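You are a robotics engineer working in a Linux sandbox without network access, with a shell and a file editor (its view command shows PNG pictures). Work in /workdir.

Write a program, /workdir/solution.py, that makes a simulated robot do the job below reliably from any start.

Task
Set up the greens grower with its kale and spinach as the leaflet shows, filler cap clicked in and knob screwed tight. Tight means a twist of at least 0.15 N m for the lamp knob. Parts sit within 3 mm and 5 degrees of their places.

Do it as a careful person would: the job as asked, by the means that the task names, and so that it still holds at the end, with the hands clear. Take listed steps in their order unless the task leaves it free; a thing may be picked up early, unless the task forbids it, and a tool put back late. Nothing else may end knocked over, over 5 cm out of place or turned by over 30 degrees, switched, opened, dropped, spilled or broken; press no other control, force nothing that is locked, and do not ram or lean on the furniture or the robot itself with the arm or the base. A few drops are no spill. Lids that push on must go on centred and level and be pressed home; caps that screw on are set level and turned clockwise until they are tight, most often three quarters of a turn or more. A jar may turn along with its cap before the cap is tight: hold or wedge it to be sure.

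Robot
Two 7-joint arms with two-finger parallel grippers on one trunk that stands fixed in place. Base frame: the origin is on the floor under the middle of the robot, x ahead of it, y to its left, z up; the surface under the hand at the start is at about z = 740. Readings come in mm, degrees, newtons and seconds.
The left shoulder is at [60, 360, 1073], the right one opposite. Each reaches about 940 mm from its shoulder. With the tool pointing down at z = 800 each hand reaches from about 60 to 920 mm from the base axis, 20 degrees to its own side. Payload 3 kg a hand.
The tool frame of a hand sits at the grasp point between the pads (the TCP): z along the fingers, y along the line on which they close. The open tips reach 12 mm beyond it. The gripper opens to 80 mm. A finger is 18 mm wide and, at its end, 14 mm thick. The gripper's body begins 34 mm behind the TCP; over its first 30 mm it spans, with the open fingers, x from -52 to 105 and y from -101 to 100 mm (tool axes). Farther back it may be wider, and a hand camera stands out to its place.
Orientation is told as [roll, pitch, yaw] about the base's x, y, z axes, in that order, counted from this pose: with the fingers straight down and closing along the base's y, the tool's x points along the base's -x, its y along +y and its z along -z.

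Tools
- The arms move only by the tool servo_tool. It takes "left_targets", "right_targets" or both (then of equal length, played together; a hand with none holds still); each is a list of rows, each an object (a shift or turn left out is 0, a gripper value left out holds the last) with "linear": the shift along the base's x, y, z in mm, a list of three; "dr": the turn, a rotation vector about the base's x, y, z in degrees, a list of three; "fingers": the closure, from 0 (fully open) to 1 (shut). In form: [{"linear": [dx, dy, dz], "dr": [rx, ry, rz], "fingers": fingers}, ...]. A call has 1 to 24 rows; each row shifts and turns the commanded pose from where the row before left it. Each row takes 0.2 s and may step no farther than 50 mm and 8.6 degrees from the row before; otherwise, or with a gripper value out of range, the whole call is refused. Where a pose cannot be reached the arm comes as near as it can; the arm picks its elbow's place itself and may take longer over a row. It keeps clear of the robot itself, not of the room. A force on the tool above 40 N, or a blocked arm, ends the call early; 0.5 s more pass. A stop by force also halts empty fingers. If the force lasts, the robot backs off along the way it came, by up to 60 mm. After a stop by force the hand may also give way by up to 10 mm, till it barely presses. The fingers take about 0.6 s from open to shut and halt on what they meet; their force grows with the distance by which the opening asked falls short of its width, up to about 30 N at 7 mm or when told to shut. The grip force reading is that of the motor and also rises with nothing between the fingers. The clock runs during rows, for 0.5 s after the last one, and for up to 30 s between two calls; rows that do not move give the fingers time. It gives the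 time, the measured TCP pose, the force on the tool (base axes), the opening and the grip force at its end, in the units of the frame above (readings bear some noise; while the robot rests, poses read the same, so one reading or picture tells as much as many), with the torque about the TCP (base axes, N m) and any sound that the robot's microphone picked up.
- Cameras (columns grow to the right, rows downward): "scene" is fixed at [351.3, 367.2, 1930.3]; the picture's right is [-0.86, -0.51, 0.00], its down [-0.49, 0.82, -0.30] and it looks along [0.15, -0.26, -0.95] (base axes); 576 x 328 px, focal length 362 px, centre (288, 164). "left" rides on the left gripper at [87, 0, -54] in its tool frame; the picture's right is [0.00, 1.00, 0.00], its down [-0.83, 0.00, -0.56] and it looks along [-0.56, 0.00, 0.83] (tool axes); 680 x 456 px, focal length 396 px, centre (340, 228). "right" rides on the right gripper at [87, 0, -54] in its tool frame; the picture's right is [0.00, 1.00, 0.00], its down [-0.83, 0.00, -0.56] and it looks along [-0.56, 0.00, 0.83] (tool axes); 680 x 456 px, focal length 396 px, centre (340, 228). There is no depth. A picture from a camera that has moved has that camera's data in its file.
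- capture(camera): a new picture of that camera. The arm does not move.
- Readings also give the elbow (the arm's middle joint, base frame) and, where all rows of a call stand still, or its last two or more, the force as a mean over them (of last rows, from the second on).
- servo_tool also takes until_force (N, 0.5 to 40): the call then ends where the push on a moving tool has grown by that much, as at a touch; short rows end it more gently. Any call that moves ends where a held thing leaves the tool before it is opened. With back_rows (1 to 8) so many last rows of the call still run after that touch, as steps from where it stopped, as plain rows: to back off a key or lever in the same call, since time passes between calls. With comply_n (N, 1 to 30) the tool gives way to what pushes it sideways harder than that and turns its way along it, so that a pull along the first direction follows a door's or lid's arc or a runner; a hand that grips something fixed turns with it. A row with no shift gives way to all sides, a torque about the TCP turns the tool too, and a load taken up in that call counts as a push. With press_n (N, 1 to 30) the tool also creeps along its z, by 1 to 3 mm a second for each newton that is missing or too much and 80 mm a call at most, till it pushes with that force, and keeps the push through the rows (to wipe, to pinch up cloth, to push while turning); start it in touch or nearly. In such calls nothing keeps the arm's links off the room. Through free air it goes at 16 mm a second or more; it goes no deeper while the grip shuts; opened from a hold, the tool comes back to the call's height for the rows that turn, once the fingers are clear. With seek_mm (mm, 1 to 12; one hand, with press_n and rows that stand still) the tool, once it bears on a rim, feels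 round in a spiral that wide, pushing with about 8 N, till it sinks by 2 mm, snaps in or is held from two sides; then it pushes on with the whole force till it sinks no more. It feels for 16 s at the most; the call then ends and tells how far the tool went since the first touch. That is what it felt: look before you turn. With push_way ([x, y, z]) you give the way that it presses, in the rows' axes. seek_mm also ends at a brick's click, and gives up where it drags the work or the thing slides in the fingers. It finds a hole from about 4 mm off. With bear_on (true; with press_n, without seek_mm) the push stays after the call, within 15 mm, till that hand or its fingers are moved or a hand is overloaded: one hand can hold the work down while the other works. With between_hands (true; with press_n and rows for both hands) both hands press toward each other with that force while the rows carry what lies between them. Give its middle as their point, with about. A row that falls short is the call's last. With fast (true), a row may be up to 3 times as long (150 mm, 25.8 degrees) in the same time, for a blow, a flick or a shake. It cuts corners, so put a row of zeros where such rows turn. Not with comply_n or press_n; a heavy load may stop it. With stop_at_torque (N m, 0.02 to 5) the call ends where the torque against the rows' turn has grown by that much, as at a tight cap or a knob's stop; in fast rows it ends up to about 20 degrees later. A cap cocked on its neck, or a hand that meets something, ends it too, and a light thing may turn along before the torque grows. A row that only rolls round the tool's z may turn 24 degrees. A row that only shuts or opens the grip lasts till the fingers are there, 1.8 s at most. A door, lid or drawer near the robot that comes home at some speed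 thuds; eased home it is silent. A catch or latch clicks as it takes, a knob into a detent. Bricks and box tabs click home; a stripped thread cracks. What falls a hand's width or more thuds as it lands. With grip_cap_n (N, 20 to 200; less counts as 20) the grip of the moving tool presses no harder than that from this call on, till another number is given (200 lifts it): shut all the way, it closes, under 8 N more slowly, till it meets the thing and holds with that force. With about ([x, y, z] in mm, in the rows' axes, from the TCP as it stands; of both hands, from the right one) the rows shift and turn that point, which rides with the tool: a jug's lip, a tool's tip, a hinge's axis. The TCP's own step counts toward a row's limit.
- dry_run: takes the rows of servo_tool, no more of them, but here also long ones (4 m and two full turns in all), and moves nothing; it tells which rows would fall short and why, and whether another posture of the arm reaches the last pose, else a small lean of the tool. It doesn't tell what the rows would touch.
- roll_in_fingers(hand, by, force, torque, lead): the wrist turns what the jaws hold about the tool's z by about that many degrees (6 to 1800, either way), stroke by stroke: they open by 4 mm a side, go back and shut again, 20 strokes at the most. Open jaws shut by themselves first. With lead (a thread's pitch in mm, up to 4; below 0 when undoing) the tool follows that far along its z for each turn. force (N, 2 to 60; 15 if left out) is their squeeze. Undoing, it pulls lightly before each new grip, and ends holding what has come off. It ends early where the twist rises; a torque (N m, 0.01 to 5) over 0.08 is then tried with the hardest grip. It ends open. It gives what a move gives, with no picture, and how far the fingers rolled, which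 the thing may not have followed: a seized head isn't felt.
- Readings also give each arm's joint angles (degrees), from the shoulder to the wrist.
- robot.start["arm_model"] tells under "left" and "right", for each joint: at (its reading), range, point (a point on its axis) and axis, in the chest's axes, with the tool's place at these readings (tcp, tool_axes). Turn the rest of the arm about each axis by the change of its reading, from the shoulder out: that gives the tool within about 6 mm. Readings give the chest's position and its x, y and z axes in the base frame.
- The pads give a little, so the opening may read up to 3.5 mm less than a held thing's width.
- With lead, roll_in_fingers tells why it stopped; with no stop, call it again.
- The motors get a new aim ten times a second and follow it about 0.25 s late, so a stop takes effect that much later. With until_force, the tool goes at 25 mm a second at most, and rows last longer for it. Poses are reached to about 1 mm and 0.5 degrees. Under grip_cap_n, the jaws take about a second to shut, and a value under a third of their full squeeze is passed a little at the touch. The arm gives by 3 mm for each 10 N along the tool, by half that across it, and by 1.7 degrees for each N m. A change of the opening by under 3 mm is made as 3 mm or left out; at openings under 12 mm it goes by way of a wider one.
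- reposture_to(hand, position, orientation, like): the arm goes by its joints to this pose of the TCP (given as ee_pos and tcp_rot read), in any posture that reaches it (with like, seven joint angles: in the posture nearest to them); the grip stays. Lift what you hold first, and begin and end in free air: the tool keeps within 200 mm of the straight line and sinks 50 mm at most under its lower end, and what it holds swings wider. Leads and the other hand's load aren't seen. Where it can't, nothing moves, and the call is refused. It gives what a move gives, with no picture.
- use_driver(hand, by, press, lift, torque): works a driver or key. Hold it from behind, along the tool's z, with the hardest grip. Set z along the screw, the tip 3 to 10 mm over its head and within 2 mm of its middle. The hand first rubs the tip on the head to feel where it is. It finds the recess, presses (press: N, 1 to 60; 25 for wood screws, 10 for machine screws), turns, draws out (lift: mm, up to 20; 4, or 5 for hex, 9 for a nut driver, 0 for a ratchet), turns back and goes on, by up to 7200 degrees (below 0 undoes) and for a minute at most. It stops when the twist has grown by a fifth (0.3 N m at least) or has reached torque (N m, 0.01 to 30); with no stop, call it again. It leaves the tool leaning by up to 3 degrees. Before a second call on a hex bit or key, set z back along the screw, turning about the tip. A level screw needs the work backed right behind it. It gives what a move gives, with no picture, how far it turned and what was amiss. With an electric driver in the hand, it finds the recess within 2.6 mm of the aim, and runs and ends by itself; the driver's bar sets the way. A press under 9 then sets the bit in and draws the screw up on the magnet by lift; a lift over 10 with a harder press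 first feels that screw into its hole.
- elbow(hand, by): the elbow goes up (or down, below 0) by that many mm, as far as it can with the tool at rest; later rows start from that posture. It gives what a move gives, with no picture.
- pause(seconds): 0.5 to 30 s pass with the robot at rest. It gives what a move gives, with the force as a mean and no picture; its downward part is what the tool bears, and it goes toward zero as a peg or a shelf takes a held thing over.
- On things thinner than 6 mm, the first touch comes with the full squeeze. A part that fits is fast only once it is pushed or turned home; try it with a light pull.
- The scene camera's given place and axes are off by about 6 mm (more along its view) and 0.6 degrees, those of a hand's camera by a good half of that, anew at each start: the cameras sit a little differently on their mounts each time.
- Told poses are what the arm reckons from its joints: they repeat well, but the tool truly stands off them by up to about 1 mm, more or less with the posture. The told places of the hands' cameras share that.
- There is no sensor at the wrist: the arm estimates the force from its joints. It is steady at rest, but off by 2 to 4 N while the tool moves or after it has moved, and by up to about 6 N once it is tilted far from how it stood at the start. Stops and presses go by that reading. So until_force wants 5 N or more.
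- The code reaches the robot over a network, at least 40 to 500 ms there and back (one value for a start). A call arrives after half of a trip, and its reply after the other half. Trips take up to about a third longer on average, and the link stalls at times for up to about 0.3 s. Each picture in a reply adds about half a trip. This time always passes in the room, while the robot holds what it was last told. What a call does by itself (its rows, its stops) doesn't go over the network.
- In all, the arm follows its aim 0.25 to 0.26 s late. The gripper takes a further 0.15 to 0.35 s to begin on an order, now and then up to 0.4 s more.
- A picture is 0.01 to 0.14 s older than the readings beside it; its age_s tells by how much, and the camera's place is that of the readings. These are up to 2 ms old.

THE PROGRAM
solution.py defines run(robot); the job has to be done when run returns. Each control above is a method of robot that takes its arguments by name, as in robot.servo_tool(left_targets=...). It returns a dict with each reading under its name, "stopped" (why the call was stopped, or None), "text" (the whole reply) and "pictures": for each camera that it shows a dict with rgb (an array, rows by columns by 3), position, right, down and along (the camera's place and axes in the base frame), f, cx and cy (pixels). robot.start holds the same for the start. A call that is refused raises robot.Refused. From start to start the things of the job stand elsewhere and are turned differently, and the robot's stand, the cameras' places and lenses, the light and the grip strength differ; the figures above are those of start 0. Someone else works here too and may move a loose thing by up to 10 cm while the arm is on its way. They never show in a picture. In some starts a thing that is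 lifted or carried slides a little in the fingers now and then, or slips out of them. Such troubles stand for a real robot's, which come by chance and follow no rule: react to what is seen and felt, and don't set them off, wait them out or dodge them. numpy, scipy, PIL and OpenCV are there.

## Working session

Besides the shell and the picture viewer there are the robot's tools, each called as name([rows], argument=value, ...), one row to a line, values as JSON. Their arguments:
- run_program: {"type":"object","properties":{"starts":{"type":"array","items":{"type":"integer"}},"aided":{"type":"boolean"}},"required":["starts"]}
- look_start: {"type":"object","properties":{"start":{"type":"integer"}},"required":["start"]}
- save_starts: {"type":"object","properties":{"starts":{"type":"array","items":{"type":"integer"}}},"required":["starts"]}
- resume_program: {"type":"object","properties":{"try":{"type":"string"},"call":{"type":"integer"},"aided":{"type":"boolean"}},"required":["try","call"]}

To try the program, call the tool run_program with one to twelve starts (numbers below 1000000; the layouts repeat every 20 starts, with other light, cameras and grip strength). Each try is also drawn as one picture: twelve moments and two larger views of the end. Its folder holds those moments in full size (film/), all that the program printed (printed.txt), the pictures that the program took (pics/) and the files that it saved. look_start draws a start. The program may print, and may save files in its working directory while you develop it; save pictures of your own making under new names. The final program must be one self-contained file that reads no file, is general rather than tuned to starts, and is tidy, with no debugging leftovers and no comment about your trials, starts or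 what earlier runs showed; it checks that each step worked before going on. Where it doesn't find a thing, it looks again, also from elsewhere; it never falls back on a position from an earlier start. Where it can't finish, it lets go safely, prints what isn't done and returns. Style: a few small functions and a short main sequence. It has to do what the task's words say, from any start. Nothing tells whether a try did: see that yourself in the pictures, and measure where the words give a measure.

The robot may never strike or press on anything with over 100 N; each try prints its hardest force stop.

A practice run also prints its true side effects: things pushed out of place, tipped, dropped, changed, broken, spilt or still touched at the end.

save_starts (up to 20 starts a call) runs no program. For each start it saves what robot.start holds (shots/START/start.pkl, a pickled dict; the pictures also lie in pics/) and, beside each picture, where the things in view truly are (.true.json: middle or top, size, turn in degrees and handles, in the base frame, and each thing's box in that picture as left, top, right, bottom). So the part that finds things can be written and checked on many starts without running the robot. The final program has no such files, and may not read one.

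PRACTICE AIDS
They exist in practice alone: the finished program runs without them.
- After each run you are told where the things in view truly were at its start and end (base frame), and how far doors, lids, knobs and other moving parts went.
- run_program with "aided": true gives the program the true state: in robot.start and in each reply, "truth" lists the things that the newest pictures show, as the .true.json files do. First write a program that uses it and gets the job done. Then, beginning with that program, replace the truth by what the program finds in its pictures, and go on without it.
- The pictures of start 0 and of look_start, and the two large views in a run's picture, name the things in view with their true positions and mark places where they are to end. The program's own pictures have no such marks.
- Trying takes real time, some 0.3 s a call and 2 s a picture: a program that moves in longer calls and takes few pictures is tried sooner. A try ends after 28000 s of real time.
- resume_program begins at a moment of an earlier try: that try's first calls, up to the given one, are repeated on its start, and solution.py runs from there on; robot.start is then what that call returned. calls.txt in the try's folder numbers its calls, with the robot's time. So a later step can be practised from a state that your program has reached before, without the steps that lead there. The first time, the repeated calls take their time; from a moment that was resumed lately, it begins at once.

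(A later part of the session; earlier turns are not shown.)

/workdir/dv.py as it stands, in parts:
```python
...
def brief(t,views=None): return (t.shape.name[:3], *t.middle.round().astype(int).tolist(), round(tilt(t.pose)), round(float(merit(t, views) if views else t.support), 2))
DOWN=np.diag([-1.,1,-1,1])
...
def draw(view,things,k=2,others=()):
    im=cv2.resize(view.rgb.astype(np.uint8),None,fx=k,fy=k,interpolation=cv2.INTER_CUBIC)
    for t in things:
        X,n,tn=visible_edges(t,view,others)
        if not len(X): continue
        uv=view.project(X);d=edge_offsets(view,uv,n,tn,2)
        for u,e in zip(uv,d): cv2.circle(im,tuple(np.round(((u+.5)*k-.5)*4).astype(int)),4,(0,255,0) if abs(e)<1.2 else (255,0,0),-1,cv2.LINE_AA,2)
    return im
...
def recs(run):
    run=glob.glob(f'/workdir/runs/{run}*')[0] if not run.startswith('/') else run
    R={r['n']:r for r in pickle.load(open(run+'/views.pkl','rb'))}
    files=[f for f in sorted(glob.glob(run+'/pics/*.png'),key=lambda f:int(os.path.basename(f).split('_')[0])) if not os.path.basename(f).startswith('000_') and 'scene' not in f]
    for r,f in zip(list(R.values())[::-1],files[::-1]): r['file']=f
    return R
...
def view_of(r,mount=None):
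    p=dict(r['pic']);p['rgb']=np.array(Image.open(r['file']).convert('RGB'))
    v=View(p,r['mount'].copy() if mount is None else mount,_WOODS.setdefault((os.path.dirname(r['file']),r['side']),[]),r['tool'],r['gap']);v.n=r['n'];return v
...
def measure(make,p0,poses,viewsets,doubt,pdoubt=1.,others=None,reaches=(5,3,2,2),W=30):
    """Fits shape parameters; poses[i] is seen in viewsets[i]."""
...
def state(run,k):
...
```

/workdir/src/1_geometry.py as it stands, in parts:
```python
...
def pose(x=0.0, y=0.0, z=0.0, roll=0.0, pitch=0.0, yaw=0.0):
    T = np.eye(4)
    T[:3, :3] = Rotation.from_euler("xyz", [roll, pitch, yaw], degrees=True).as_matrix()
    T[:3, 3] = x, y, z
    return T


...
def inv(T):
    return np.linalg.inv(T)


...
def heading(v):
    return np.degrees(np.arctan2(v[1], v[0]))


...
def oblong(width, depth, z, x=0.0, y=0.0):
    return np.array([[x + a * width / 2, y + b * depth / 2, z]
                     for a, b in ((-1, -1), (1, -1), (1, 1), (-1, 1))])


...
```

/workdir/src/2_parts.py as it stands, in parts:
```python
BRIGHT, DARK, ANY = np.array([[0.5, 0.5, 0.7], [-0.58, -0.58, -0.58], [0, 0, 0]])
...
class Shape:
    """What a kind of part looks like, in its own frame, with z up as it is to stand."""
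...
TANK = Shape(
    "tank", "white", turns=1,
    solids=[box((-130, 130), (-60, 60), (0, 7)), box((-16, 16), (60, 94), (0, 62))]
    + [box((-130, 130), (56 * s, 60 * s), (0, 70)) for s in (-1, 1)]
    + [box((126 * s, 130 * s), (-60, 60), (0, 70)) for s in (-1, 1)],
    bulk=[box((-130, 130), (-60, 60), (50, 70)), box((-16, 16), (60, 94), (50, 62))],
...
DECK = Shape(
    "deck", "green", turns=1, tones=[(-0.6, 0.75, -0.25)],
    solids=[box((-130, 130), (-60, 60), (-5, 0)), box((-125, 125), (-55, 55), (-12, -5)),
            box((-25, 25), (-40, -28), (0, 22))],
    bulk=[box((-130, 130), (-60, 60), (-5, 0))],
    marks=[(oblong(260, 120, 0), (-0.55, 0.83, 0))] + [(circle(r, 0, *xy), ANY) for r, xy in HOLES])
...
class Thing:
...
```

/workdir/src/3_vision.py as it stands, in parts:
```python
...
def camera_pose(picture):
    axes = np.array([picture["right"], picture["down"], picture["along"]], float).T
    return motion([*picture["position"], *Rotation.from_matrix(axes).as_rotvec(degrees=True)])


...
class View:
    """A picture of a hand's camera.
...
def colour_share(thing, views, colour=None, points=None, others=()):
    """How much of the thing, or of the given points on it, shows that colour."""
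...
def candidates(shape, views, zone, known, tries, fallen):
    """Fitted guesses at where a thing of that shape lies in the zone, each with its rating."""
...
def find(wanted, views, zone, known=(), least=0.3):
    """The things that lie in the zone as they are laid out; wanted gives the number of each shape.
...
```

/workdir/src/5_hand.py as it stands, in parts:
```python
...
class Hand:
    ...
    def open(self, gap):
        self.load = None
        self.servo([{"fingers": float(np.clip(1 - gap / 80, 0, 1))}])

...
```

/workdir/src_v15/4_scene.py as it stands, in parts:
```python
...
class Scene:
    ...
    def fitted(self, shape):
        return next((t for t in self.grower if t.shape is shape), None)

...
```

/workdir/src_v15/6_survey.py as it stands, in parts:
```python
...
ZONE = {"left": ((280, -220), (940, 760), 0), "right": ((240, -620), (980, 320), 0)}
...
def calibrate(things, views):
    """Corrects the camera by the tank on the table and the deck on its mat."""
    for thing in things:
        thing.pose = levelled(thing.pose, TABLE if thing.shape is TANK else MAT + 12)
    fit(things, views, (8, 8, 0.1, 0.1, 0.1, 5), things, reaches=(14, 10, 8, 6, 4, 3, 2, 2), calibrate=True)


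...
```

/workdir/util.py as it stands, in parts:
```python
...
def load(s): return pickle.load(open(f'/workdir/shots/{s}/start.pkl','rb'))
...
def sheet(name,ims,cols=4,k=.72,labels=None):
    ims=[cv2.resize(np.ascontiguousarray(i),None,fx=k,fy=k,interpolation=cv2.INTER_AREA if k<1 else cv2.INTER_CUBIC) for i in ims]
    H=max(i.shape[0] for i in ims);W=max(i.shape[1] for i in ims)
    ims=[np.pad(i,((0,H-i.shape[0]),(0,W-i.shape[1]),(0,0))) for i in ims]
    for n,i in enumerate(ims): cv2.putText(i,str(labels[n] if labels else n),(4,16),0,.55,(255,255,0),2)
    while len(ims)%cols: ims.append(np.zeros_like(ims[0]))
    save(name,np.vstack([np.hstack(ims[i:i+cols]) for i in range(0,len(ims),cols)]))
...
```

run_program(starts=[98,99,102,107,106,117])

```text
start 98: the program ran to its end; ended at 901 s after 438 calls; force stops 0; side effects: none; picture: runs/028_start98/film.png
truly, at the start (base frame, mm): grower tank middle [602.0, 106.0, 775.0], turned 162.0 degrees; water pump middle [689.0, -85.0, 771.0], turned 55.0 degrees; planting deck middle [671.0, 400.0, 765.0], turned -89.0 degrees; net basket middle [493.0, -82.0, 774.0], turned -90.0 degrees; kale plug middle [547.0, -238.0, 773.0], turned -102.0 degrees; clear dome middle [617.0, -79.0, 767.0], turned 180.0 degrees; net basket middle [493.0, -154.0, 774.0], turned -90.0 degrees; kale plug middle [567.0, -82.0, 773.0], turned -90.0 degrees; clear dome middle [641.0, -154.0, 767.0], turned -90.0 degrees; net basket middle [471.0, -213.0, 774.0], turned -7.0 degrees; spinach plug middle [567.0, -298.0, 773.0], turned -90.0 degrees; clear dome middle [641.0, -226.0, 767.0], turned -90.0 degrees; net basket middle [379.0, -209.0, 766.0], turned -141.0 degrees; spinach plug middle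 [580.0, -154.0, 773.0], turned 112.0 degrees; clear dome middle [641.0, -298.0, 767.0], turned -90.0 degrees; water gauge middle [713.0, -298.0, 784.0], turned -90.0 degrees
truly, at the end (base frame, mm): grower tank middle [575.0, 95.0, 775.0], turned 161.0 degrees; planting deck middle [581.0, 112.0, 820.0], turned 161.0 degrees; net basket middle [661.0, 65.0, 801.0], turned -80.0 degrees; kale plug middle [661.0, 65.0, 804.0], turned -75.0 degrees; clear dome middle [661.0, 66.0, 837.0], turned 153.0 degrees; net basket middle [604.0, 86.0, 801.0], turned -89.0 degrees; kale plug middle [603.0, 85.0, 804.0], turned -80.0 degrees; clear dome middle [605.0, 85.0, 837.0], turned -168.0 degrees; net basket middle [546.0, 104.0, 801.0], turned -8.0 degrees; clear dome middle [491.0, 125.0, 837.0], turned -81.0 degrees; net basket middle [491.0, 125.0, 801.0], turned -131.0 degrees; spinach plug middle [546.0, 105.0, 804.0], turned 134.0 degrees; clear dome middle [546.0, 105.0, 837.0], turned -109.0 degrees; water gauge middle [669.0, 117.0, 795.0], turned -30.0 degrees; lamp post middle [556.0, 40.0, 863.0], turned 71.0 degrees; lamp hood middle [569.0, 76.0, 941.0], turned 161.0 degrees

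start 99: the program ran to its end; ended at 1908 s after 888 calls; force stops 0; side effects: none; picture: runs/028_start99/film.png
truly, at the start (base frame, mm): grower tank middle [598.0, 27.0, 775.0], turned 12.0 degrees; water pump middle [763.0, -132.0, 771.0], turned -90.0 degrees; planting deck middle [716.0, 299.0, 765.0], turned -95.0 degrees; net basket middle [543.0, -132.0, 774.0], turned -90.0 degrees; kale plug middle [601.0, -298.0, 773.0], turned -157.0 degrees; clear dome middle [691.0, -132.0, 767.0], turned -90.0 degrees; net basket middle [543.0, -204.0, 774.0], turned -90.0 degrees; kale plug middle [613.0, -110.0, 773.0], turned 39.0 degrees; clear dome middle [670.0, -213.0, 767.0], turned -80.0 degrees; net basket middle [543.0, -276.0, 774.0], turned -90.0 degrees; spinach plug middle [600.0, -361.0, 773.0], turned -126.0 degrees; clear dome middle [682.0, -310.0, 767.0], turned 11.0 degrees; net basket middle [388.0, -160.0, 766.0], turned 45.0 degrees; spinach plug middle [595.0, -217.0, 773.0], turned 112.0 degrees; clear dome middle [676.0, -384.0, 767.0], turned -12.0 degrees; water gauge middle [763.0, -348.0, 784.0], turned -90.0 degrees
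truly, at the end (base frame, mm): grower tank middle [598.0, 27.0, 775.0], turned 12.0 degrees; planting deck middle [602.0, 10.0, 820.0], turned -168.0 degrees; net basket middle [635.0, -2.0, 801.0], turned -67.0 degrees; clear dome middle [518.0, -27.0, 837.0], turned -171.0 degrees; net basket middle [576.0, -14.0, 801.0], turned -79.0 degrees; kale plug middle [635.0, -2.0, 804.0], turned 11.0 degrees; clear dome middle [694.0, 10.0, 837.0], turned -57.0 degrees; spinach plug middle [575.0, -14.0, 804.0], turned -96.0 degrees; clear dome middle [635.0, -2.0, 837.0], turned 34.0 degrees; net basket middle [518.0, -27.0, 801.0], turned 47.0 degrees; spinach plug middle [518.0, -26.0, 804.0], turned 133.0 degrees; clear dome middle [576.0, -15.0, 837.0], turned 17.0 degrees; lamp post middle [391.0, -99.0, 748.0], turned -32.0 degrees; lamp hood middle [586.0, 310.0, 760.0], turned -95.0 degrees; filler cap middle [517.0, 25.0, 818.0], turned -28.0 degrees; lamp knob middle [752.0, -253.0, 758.0], turned -174.0 degrees
Trying the pump again, as the pump lies another way round.
Trying the pump again, as the pump lies another way round.
Trying the pump again, as the pump lies another way round.
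Trying the post again, as the post does not go in.
Trying the post again, as the post does not go in.
Trying the post again, as the post does not go in.
Trying the post again, as the post does not go in.
Trying the post again, as the post does not go in.
Trying the post again, as the post does not go in.
Trying the post again, as the post does not go in.
Stopped, as the post does not go in. Not fitted: post, lamp, knob.

start 102: the program ran to its end; ended at 1032 s after 484 calls; force stops 0; side effects: none; picture: runs/028_start102/film.png
truly, at the start (base frame, mm): grower tank middle [581.0, 153.0, 775.0], turned -159.0 degrees; water pump middle [713.0, -32.0, 771.0], turned -90.0 degrees; planting deck middle [674.0, 437.0, 765.0], turned -91.0 degrees; net basket middle [493.0, -32.0, 774.0], turned -90.0 degrees; kale plug middle [704.0, -204.0, 773.0], turned -179.0 degrees; clear dome middle [641.0, -32.0, 767.0], turned -90.0 degrees; net basket middle [493.0, -104.0, 774.0], turned -90.0 degrees; kale plug middle [561.0, -1.0, 773.0], turned -4.0 degrees; clear dome middle [641.0, -104.0, 767.0], turned -90.0 degrees; net basket middle [493.0, -176.0, 774.0], turned -90.0 degrees; spinach plug middle [749.0, -274.0, 773.0], turned 89.0 degrees; clear dome middle [641.0, -176.0, 767.0], turned -90.0 degrees; net basket middle [460.0, -264.0, 774.0], turned -25.0 degrees; spinach plug middle [578.0, -62.0, 773.0], turned 27.0 degrees; clear dome middle [581.0, -251.0, 767.0], turned -107.0 degrees; water gauge middle [713.0, -248.0, 784.0], turned -90.0 degrees
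truly, at the end (base frame, mm): grower tank middle [547.0, 116.0, 775.0], turned -159.0 degrees; planting deck middle [541.0, 132.0, 820.0], turned -159.0 degrees; net basket middle [576.0, 126.0, 801.0], turned -71.0 degrees; kale plug middle [576.0, 125.0, 804.0], turned -107.0 degrees; clear dome middle [464.0, 84.0, 837.0], turned -61.0 degrees; clear dome middle [576.0, 127.0, 837.0], turned -69.0 degrees; net basket middle [519.0, 105.0, 801.0], turned -66.0 degrees; spinach plug middle [464.0, 84.0, 804.0], turned 122.0 degrees; clear dome middle [520.0, 105.0, 837.0], turned -59.0 degrees; net basket middle [464.0, 83.0, 801.0], turned 5.0 degrees; spinach plug middle [519.0, 106.0, 804.0], turned 36.0 degrees; clear dome middle [631.0, 148.0, 837.0], turned -74.0 degrees; water gauge middle [603.0, 192.0, 795.0], turned 1.0 degrees; lamp post middle [568.0, 61.0, 863.0], turned -159.0 degrees; lamp hood middle [554.0, 98.0, 941.0], turned -160.0 degrees; filler cap middle [455.0, 134.0, 818.0], turned -8.0 degrees
Trying the deck again, as the deck is not where it was.
Trying the basket again, as the fingers missed the basket.

start 107: the program ran to its end; ended at 1093 s after 537 calls; force stops 0; side effects: none; picture: runs/028_start107/film.png
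truly, at the start (base frame, mm): grower tank middle [687.0, 60.0, 775.0], turned 176.0 degrees; water pump middle [775.0, -75.0, 767.0], turned 174.0 degrees; planting deck middle [720.0, 314.0, 765.0], turned -89.0 degrees; net basket middle [543.0, -132.0, 774.0], turned -90.0 degrees; kale plug middle [642.0, -267.0, 773.0], turned 80.0 degrees; clear dome middle [691.0, -132.0, 767.0], turned -90.0 degrees; net basket middle [543.0, -204.0, 774.0], turned -90.0 degrees; kale plug middle [633.0, -150.0, 773.0], turned 15.0 degrees; clear dome middle [691.0, -204.0, 767.0], turned -90.0 degrees; net basket middle [523.0, -281.0, 774.0], turned 95.0 degrees; spinach plug middle [833.0, -301.0, 751.0], turned 112.0 degrees; clear dome middle [691.0, -276.0, 767.0], turned -90.0 degrees; net basket middle [452.0, -235.0, 766.0], turned -169.0 degrees; spinach plug middle [596.0, -264.0, 773.0], turned -127.0 degrees; clear dome middle [691.0, -348.0, 767.0], turned -90.0 degrees; water gauge middle [763.0, -348.0, 784.0], turned -90.0 degrees
truly, at the end (base frame, mm): grower tank middle [620.0, 18.0, 775.0], turned 174.0 degrees; planting deck middle [622.0, 36.0, 820.0], turned 174.0 degrees; net basket middle [650.0, 14.0, 801.0], turned -78.0 degrees; clear dome middle [530.0, 28.0, 837.0], turned -127.0 degrees; kale plug middle [651.0, 14.0, 804.0], turned 17.0 degrees; clear dome middle [709.0, 9.0, 837.0], turned -99.0 degrees; net basket middle [590.0, 22.0, 801.0], turned 114.0 degrees; spinach plug middle [530.0, 28.0, 804.0], turned 167.0 degrees; clear dome middle [589.0, 22.0, 837.0], turned -67.0 degrees; net basket middle [530.0, 28.0, 801.0], turned -155.0 degrees; spinach plug middle [590.0, 23.0, 804.0], turned -104.0 degrees; clear dome middle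 [649.0, 15.0, 837.0], turned -156.0 degrees; lamp post middle [614.0, -40.0, 863.0], turned -6.0 degrees; lamp hood middle [620.0, -1.0, 941.0], turned 171.0 degrees; filler cap middle [546.0, 77.0, 818.0], turned 108.0 degrees; lamp knob middle [614.0, -37.0, 964.0], turned -78.0 degrees
Trying the basket again, as the basket slipped out.

start 106: the program ran to its end; ended at 850 s after 446 calls; force stops 0; side effects: none; picture: runs/028_start106/film.png
truly, at the start (base frame, mm): grower tank middle [613.0, 201.0, 775.0], turned -169.0 degrees; water pump middle [713.0, 18.0, 771.0], turned -90.0 degrees; planting deck middle [669.0, 516.0, 765.0], turned -82.0 degrees; net basket middle [493.0, 18.0, 774.0], turned -90.0 degrees; kale plug middle [571.0, -147.0, 773.0], turned -23.0 degrees; clear dome middle [641.0, 18.0, 767.0], turned -90.0 degrees; net basket middle [493.0, -54.0, 774.0], turned -90.0 degrees; kale plug middle [567.0, 18.0, 773.0], turned -90.0 degrees; clear dome middle [641.0, -54.0, 767.0], turned -90.0 degrees; net basket middle [493.0, -126.0, 774.0], turned -90.0 degrees; spinach plug middle [784.0, -133.0, 751.0], turned -96.0 degrees; clear dome middle [641.0, -126.0, 767.0], turned -90.0 degrees; net basket middle [373.0, -2.0, 766.0], turned 82.0 degrees; spinach plug middle [588.0, -60.0, 773.0], turned 120.0 degrees; clear dome middle [585.0, -245.0, 765.0], turned -78.0 degrees; water gauge middle [713.0, -198.0, 784.0], turned -90.0 degrees
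truly, at the end (base frame, mm): grower tank middle [518.0, 143.0, 775.0], turned -159.0 degrees; planting deck middle [512.0, 159.0, 820.0], turned -159.0 degrees; net basket middle [603.0, 174.0, 801.0], turned -91.0 degrees; kale plug middle [602.0, 173.0, 804.0], turned -6.0 degrees; clear dome middle [546.0, 154.0, 837.0], turned -121.0 degrees; net basket middle [435.0, 110.0, 801.0], turned -60.0 degrees; kale plug middle [548.0, 154.0, 804.0], turned -90.0 degrees; clear dome middle [603.0, 174.0, 837.0], turned -90.0 degrees; net basket middle [547.0, 154.0, 801.0], turned -59.0 degrees; spinach plug middle [435.0, 110.0, 804.0], turned -15.0 degrees; clear dome middle [490.0, 131.0, 837.0], turned -60.0 degrees; net basket middle [490.0, 132.0, 801.0], turned 75.0 degrees; spinach plug middle [490.0, 132.0, 804.0], turned 131.0 degrees; clear dome middle [435.0, 110.0, 837.0], turned 43.0 degrees; water gauge middle [575.0, 218.0, 795.0], turned 1.0 degrees; lamp post middle [539.0, 88.0, 863.0], turned -159.0 degrees

start 117: the program ran to its end; ended at 1058 s after 542 calls; force stops 0; side effects: none; picture: runs/028_start117/film.png
truly, at the start (base frame, mm): grower tank middle [667.0, 109.0, 775.0], turned 172.0 degrees; water pump middle [763.0, -82.0, 771.0], turned -90.0 degrees; planting deck middle [717.0, 423.0, 765.0], turned -94.0 degrees; net basket middle [543.0, -82.0, 774.0], turned -90.0 degrees; kale plug middle [639.0, -197.0, 773.0], turned 121.0 degrees; clear dome middle [674.0, -64.0, 767.0], turned -8.0 degrees; net basket middle [527.0, -162.0, 774.0], turned 16.0 degrees; kale plug middle [774.0, -24.0, 765.0], turned 100.0 degrees; clear dome middle [691.0, -154.0, 767.0], turned -90.0 degrees; net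 basket middle [543.0, -226.0, 774.0], turned -90.0 degrees; spinach plug middle [799.0, -369.0, 751.0], turned -8.0 degrees; clear dome middle [691.0, -226.0, 767.0], turned -90.0 degrees; net basket middle [481.0, -356.0, 758.0], turned 105.0 degrees; spinach plug middle [599.0, -140.0, 773.0], turned 83.0 degrees; clear dome middle [588.0, -311.0, 767.0], turned -173.0 degrees; water gauge middle [763.0, -298.0, 784.0], turned -90.0 degrees
truly, at the end (base frame, mm): grower tank middle [600.0, 60.0, 775.0], turned 162.0 degrees; planting deck middle [606.0, 78.0, 820.0], turned 162.0 degrees; kale plug middle [685.0, 32.0, 804.0], turned 143.0 degrees; clear dome middle [515.0, 89.0, 837.0], turned -68.0 degrees; net basket middle [629.0, 51.0, 801.0], turned 20.0 degrees; kale plug middle [628.0, 52.0, 804.0], turned 119.0 degrees; clear dome middle [629.0, 51.0, 837.0], turned -165.0 degrees; net basket middle [572.0, 70.0, 801.0], turned -67.0 degrees; spinach plug middle [515.0, 90.0, 804.0], turned -10.0 degrees; clear dome middle [571.0, 70.0, 837.0], turned -78.0 degrees; net basket middle [515.0, 89.0, 801.0], turned -41.0 degrees; spinach plug middle [572.0, 70.0, 804.0], turned 104.0 degrees; clear dome middle [686.0, 32.0, 837.0], turned -162.0 degrees; lamp post middle [582.0, 5.0, 863.0], turned 162.0 degrees; lamp hood middle [593.0, 43.0, 941.0], turned 161.0 degrees; filler cap middle [540.0, 134.0, 818.0], turned -53.0 degrees
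Trying the spinach plug again, as the plug slipped out.
Trying the post again, as the post slipped out.
```

View /workdir/runs/028_start99/film.png

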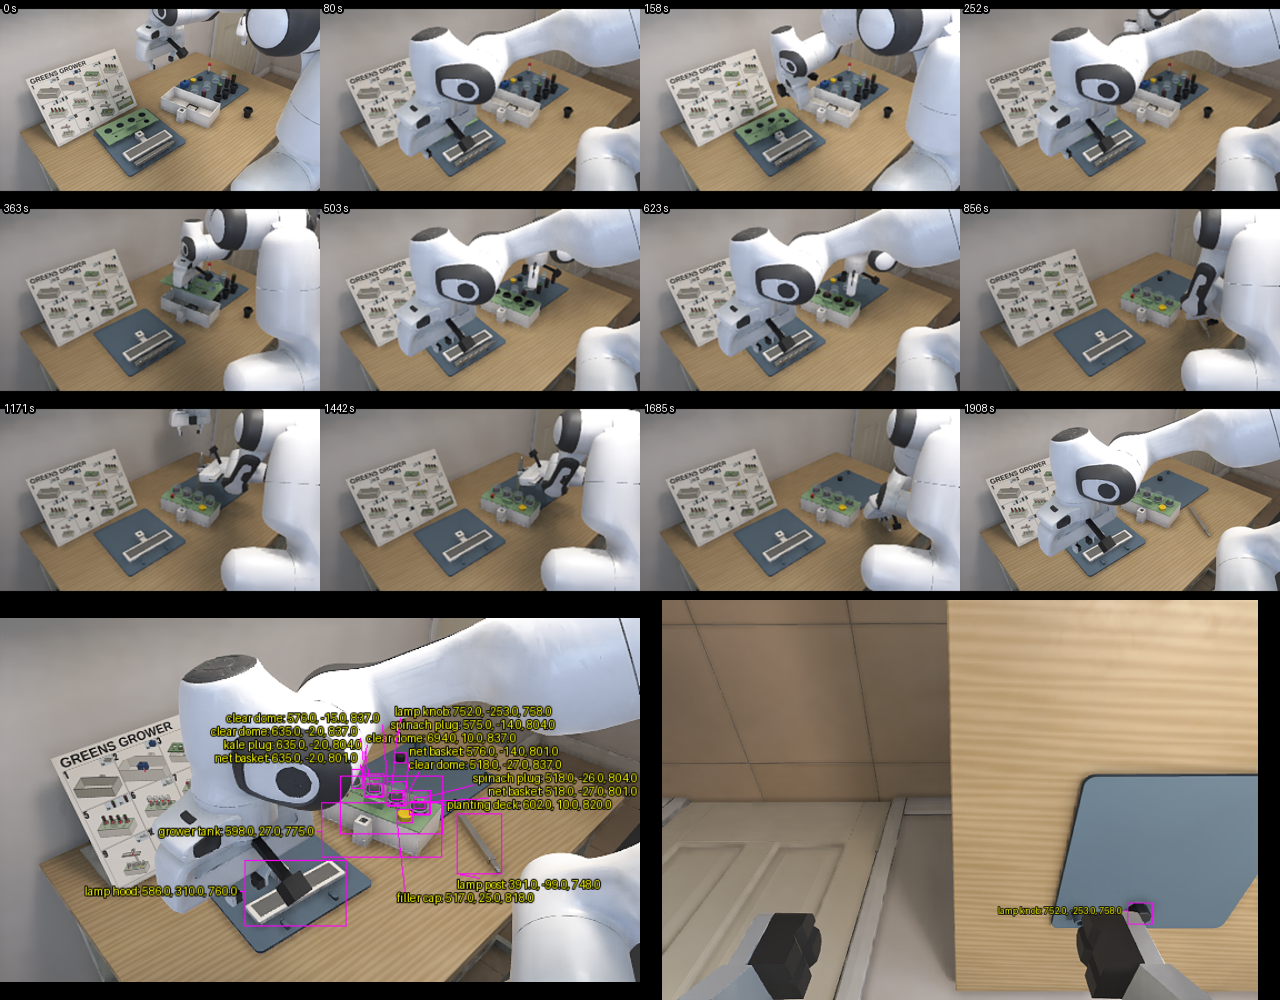

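```bash
cd /workdir; ls runs/028_start99 runs/028_start99/pics | head -40 | tr '\n' ' '; head -30 runs/028_start99/calls.txt | cut -c1-150; cat runs/028_start99/pics/$(ls runs/028_start99/pics | grep json | sed -n 5p) | head -c 600; sed -n 1,40p util.py
```

```text
runs/028_start99: calls.txt film film.png pics printed.txt solution.py  runs/028_start99/pics: 000_left.json 000_left.png 000_right.json 000_right.png 000_scene.json 000_scene.png 003_left.json 003_left.png 006_left.json 006_left.png 008_left.json 008_left.png 011_left.json 011_left.png 014_left.json 014_left.png 017_left.json 017_left.png 019_left.json 019_left.png 022_left.json 022_left.png 026_right.json 026_right.png 029_right.json 029_right.png 032_right.json 032_right.png 034_right.json 034_right.png 037_right.json 1 2.2 s reposture_to
2 3.8 s reposture_to
3 4.2 s capture
4 6.5 s reposture_to
5 7.0 s capture
6 9.3 s reposture_to
7 9.7 s capture
8 13.6 s reposture_to
9 14.0 s capture
10 19.4 s reposture_to
11 19.8 s capture
12 37.3 s reposture_to
13 37.8 s capture
14 41.0 s reposture_to
15 41.4 s capture
16 46.6 s reposture_to
17 47.0 s capture
18 79.9 s reposture_to
19 82.8 s reposture_to
20 83.4 s capture
21 86.7 s reposture_to
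22 87.1 s capture
23 92.3 s reposture_to
24 92.7 s capture
25 95.6 s reposture_to
26 96.0 s capture
27 99.4 s reposture_to
28 99.8 s capture
29 103.5 s reposture_to
30 104.0 s capture
{"position": [498.0, 100.0, 1183.3], "right": [0.0005, 1.0, 0.0023], "down": [0.9444, -0.0012, 0.329], "along": [0.329, 0.0021, -0.9444], "f": 396.2, "cx": 340.0, "cy": 228.0, "age_s": 0.027}import pickle,json,numpy as np,cv2
from PIL import Image
def load(s): return pickle.load(open(f'/workdir/shots/{s}/start.pkl','rb'))
def truth(s): return json.load(open(f'/workdir/shots/{s}/pics/000_scene.true.json'))['things']
def save(name,img,k=1):
    if k!=1: img=cv2.resize(img,None,fx=k,fy=k,interpolation=cv2.INTER_CUBIC)
    Image.fromarray(img).save(f'/workdir/v/{name}.png')
import glob,os
def pics(run,cam='left'):
    out=[]
    for f in sorted(glob.glob(f'/workdir/runs/{run}/pics/*_{cam}.png')):
        j=json.load(open(f[:-4]+'.json'))
        p={k:(np.array(v,float) if isinstance(v,list) else v) for k,v in j.items()}
        p['rgb']=np.array(Image.open(f).convert('RGB'));p['name']=os.path.basename(f)[:-4];out.append(p)
    return out
def sheet(name,ims,cols=4,k=.72,labels=None):
    ims=[cv2.resize(np.ascontiguousarray(i),None,fx=k,fy=k,interpolation=cv2.INTER_AREA if k<1 else cv2.INTER_CUBIC) for i in ims]
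    H=max(i.shape[0] for i in ims);W=max(i.shape[1] for i in ims)
    ims=[np.pad(i,((0,H-i.shape[0]),(0,W-i.shape[1]),(0,0))) for i in ims]
    for n,i in enumerate(ims): cv2.putText(i,str(labels[n] if labels else n),(4,16),0,.55,(255,255,0),2)
    while len(ims)%cols: ims.append(np.zeros_like(ims[0]))
    save(name,np.vstack([np.hstack(ims[i:i+cols]) for i in range(0,len(ims),cols)]))
def rundir(s,n=None):
    g=sorted(glob.glob(f'/workdir/runs/{"%03d"%n if n else "*"}_start{s}'));return os.path.basename(g[-1])
def survey(s,cam): return pics(rundir(s,6 if s<32 else 7),cam)[1:]
```

```bash
cd /workdir && cat >> dv.py <<'E'
def rawviews(run,cam,lo=1,hi=9999,mount=None,gap=80):
    run=os.path.basename(glob.glob(f'/workdir/runs/{run}*')[0]);st=load(0);mount=np.zeros(6) if mount is None else mount;woods=[]
    rel=inv(camera_pose(st['pictures'][cam]))@pose(*st[cam+'_ee_pos'],*st[cam+'_tcp_rot'])@DOWN;out=[]
    for f in sorted(glob.glob(f'/workdir/runs/{run}/pics/*_{cam}.png')):
        n=int(os.path.basename(f).split('_')[0])
        if lo<=n<=hi:
            p=json.load(open(f[:-4]+'.json'));p['rgb']=np.array(Image.open(f).convert('RGB'));v=View(p,mount,woods,camera_pose(p)@rel,gap);v.n=n;out.append(v)
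    return out
E
cat > c1.py <<'E'
from dv import *
V=rawviews('028_start99','left',1,14);print([v.n for v in V])
for _ in range(2):
    for r,t in sorted(candidates(TANK,V,ZONE['left'],(),(6,2),False),key=lambda p:-p[0])[:5]: print('  ',round(r,3),brief(t),round(heading(t.pose[:3,0])),round(colour_share(t,V),2))
    f=find({TANK:1,DECK:1},V,ZONE['left']);calibrate(f,V);print([(brief(t),round(heading(t.pose[:3,0]))) for t in f],V[0].mount.round(1))
sheet('a',[draw(v,f,1) for v in V],3,.9)
E
python3 c1.py
```

```text
[3, 6, 8, 11, 14]
   0.668 ('tan', 600, 30, 765, 0, 0.7) 12 0.96
   0.546 ('tan', 606, -3, 766, 0, 0.59) -168 0.92
   0.225 ('tan', 926, 271, 773, 0, 0.24) -119 0.95
   0.215 ('tan', 929, 298, 780, 0, 0.22) -98 0.98
   0.213 ('tan', 862, 520, 778, 0, 0.24) 29 0.88
[(('tan', 598, 28, 775, 0, 0.98), 12), (('dec', 716, 300, 765, 0, 0.75), -95)] [ -1.4   0.2 -11.1  -0.2  -0.    0. ]
   0.833 ('tan', 605, -6, 775, 0, 0.89) -168 0.94
   0.359 ('tan', 839, 449, 780, 0, 0.42) -92 0.85
   0.3 ('tan', 949, 261, 777, 0, 0.32) -119 0.94
   0.275 ('tan', 882, 363, 779, 0, 0.3) 135 0.92
   0.261 ('tan', 894, 365, 778, 0, 0.3) -8 0.87
[(('tan', 605, -6, 775, 0, 0.89), -168), (('dec', 716, 300, 765, 0, 0.75), -95)] [ -1.4   0.2 -11.1  -0.2  -0.    0. ]
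```

View /workdir/v/a.png

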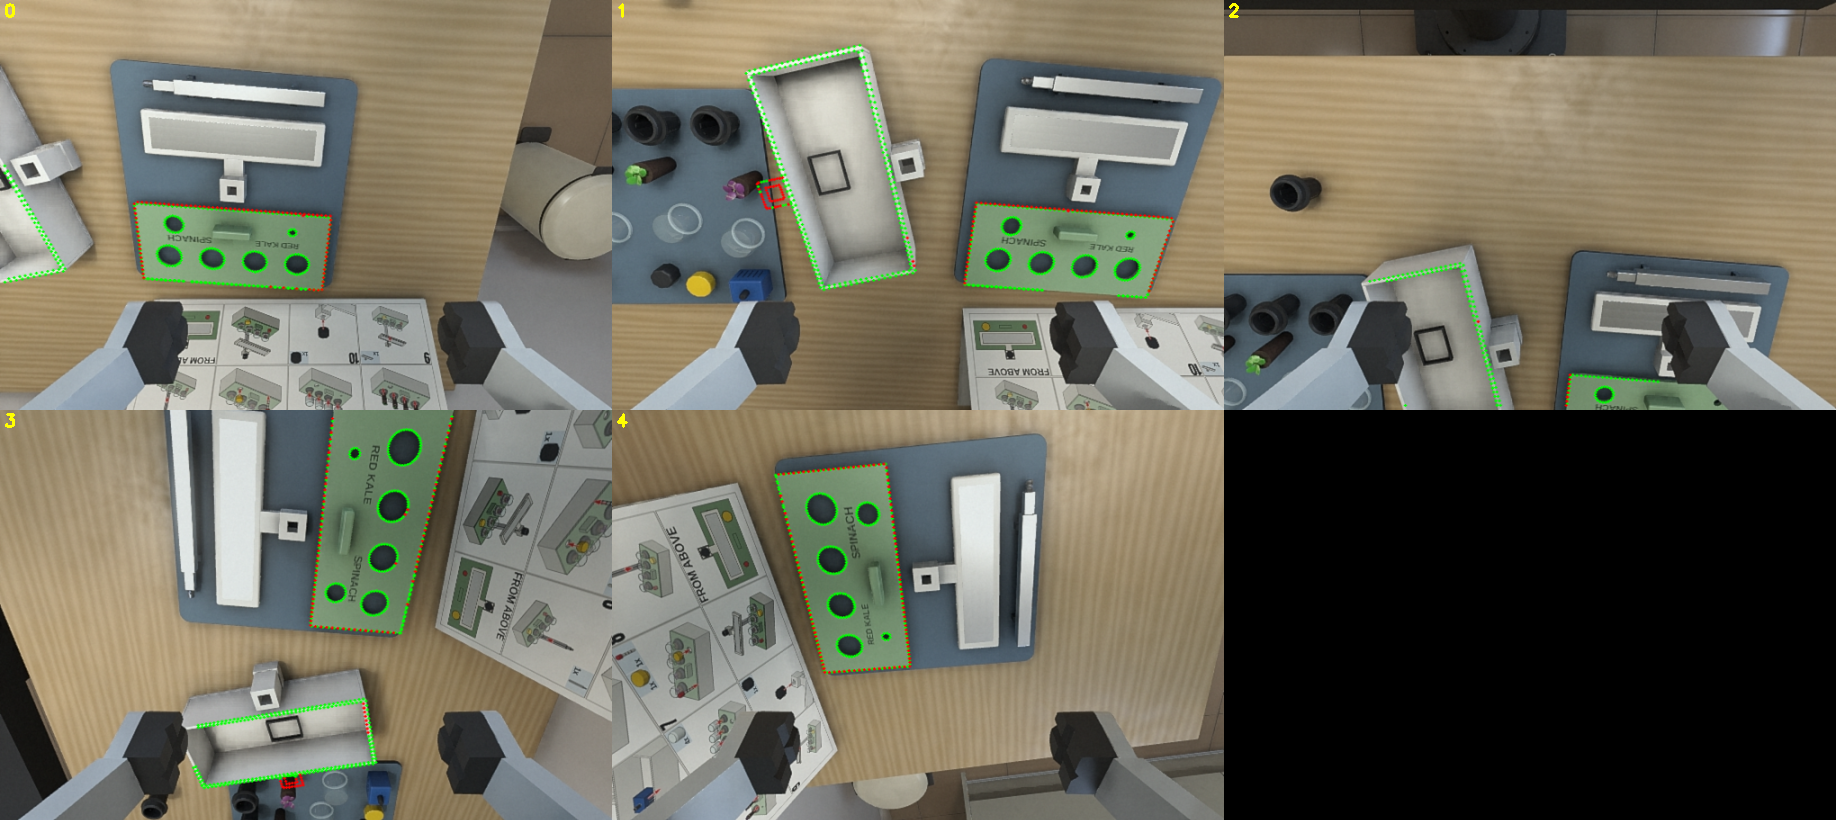

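```bash
cd /workdir && grep -n "" runs/028_start99/calls.txt | sed -n 36,135p | awk '{printf "%s:%s ",$1,substr($4,1,4)}' | sed 's/[0-9]*:\([0-9]*:\)/\1/g'; echo; ls runs/028_start99/pics | grep png | sed -n 12,50p | tr '\n' ' '; cat > c2.py <<'E'
from dv import *
V=rawviews('028_start99','right',20,160)
sheet('a',[v.rgb.astype(np.uint8) for v in V[:30]],6,.45,[v.n for v in V])
E
python3 c2.py
```

```text
36:repo 37:capt 38:repo 39:capt 40:repo 41:capt 42:repo 43:repo 44:serv 45:serv 46:capt 47:serv 48:repo 49:serv 50:capt 51:repo 52:capt 53:repo 54:capt 55:repo 56:capt 57:repo 58:capt 59:repo 60:serv 61:serv 62:capt 63:serv 64:repo 65:serv 66:capt 67:repo 68:capt 69:repo 70:capt 71:repo 72:capt 73:repo 74:capt 75:repo 76:serv 77:serv 78:capt 79:serv 80:repo 81:serv 82:capt 83:repo 84:capt 85:repo 86:capt 87:repo 88:capt 89:repo 90:capt 91:repo 92:serv 93:serv 94:capt 95:serv 96:serv 97:serv 98:serv 99:serv 100:repo 101:capt 102:serv 103:capt 104:serv 105:serv 106:serv 107:serv 108:capt 109:serv 110:repo 111:repo 112:capt 113:repo 114:capt 115:repo 116:serv 117:serv 118:capt 119:serv 120:serv 121:serv 122:serv 123:serv 124:repo 125:capt 126:serv 127:capt 128:serv 129:serv 130:serv 131:serv 132:capt 133:serv 134:repo 135:repo 
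026_right.png 029_right.png 032_right.png 034_right.png 037_right.png 039_right.png 042_right.png 044_right.png 048_left.png 050_left.png 053_left.png 059_right.png 064_right.png 066_right.png 068_right.png 071_right.png 073_right.png 078_right.png 083_right.png 085_right.png 087_right.png 089_right.png 092_right.png 097_right.png 101_right.png 103_right.png 106_right.png 108_right.png 110_right.png 115_right.png 122_right.png 124_right.png 130_right.png 134_left.png 137_left.png 141_left.png 149_left.png 151_left.png 156_left.png 
```

View /workdir/v/a.png

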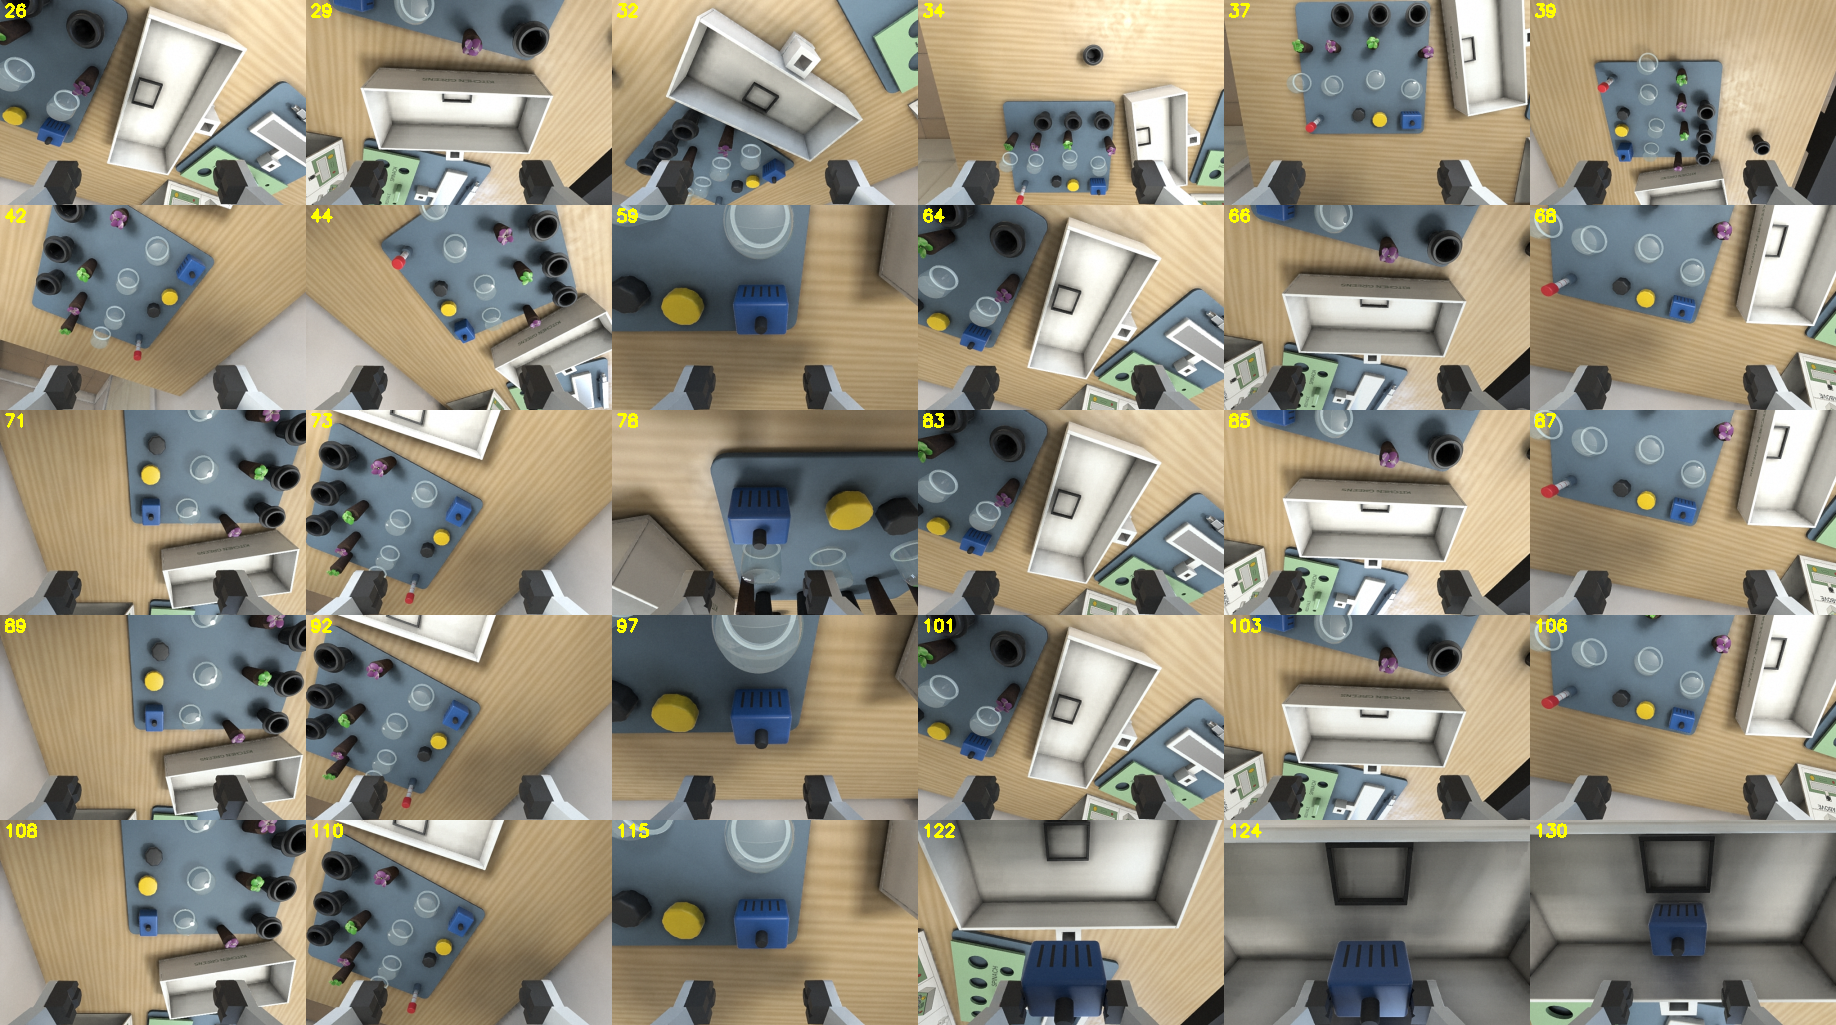

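```bash
cd /workdir && cat > c3.py <<'E'
from dv import *
import dataclasses
def make(w,d,z,y,wi,di): return Shape('tank','white',TANK.solids,marks=TANK.marks+[(oblong(w,d,z,0,y),DARK),(oblong(wi,di,z,0,y),-DARK)])
P=[];VS=[]
for run in ('027_start80','027_start81','027_start84','022_start73','022_start74'):
    R=recs(run);sc,L,Rr=state(run,0);tk=sc.fitted(TANK)
    V=[view_of(r,(L if r['side']=='left' else Rr).mount) for n,r in R.items() if n<=30 and 'file' in r];P.append(tk.pose);VS.append(V)
p,poses=measure(make,(52,42,12,-25,46,36),P,VS,(1,1,.3,.1,.1,.5),pdoubt=3,reaches=(6,4,3,2,2))
v=VS[0][-3];sheet('a',[draw(v,[Thing(make(*p),poses[0])],2) for v in VS[0][5:9]],2,.65)
E
python3 c3.py
```

```text
params [ 54.18  44.36  10.83 -25.04  43.27  33.52] med res 0.58 21571
```

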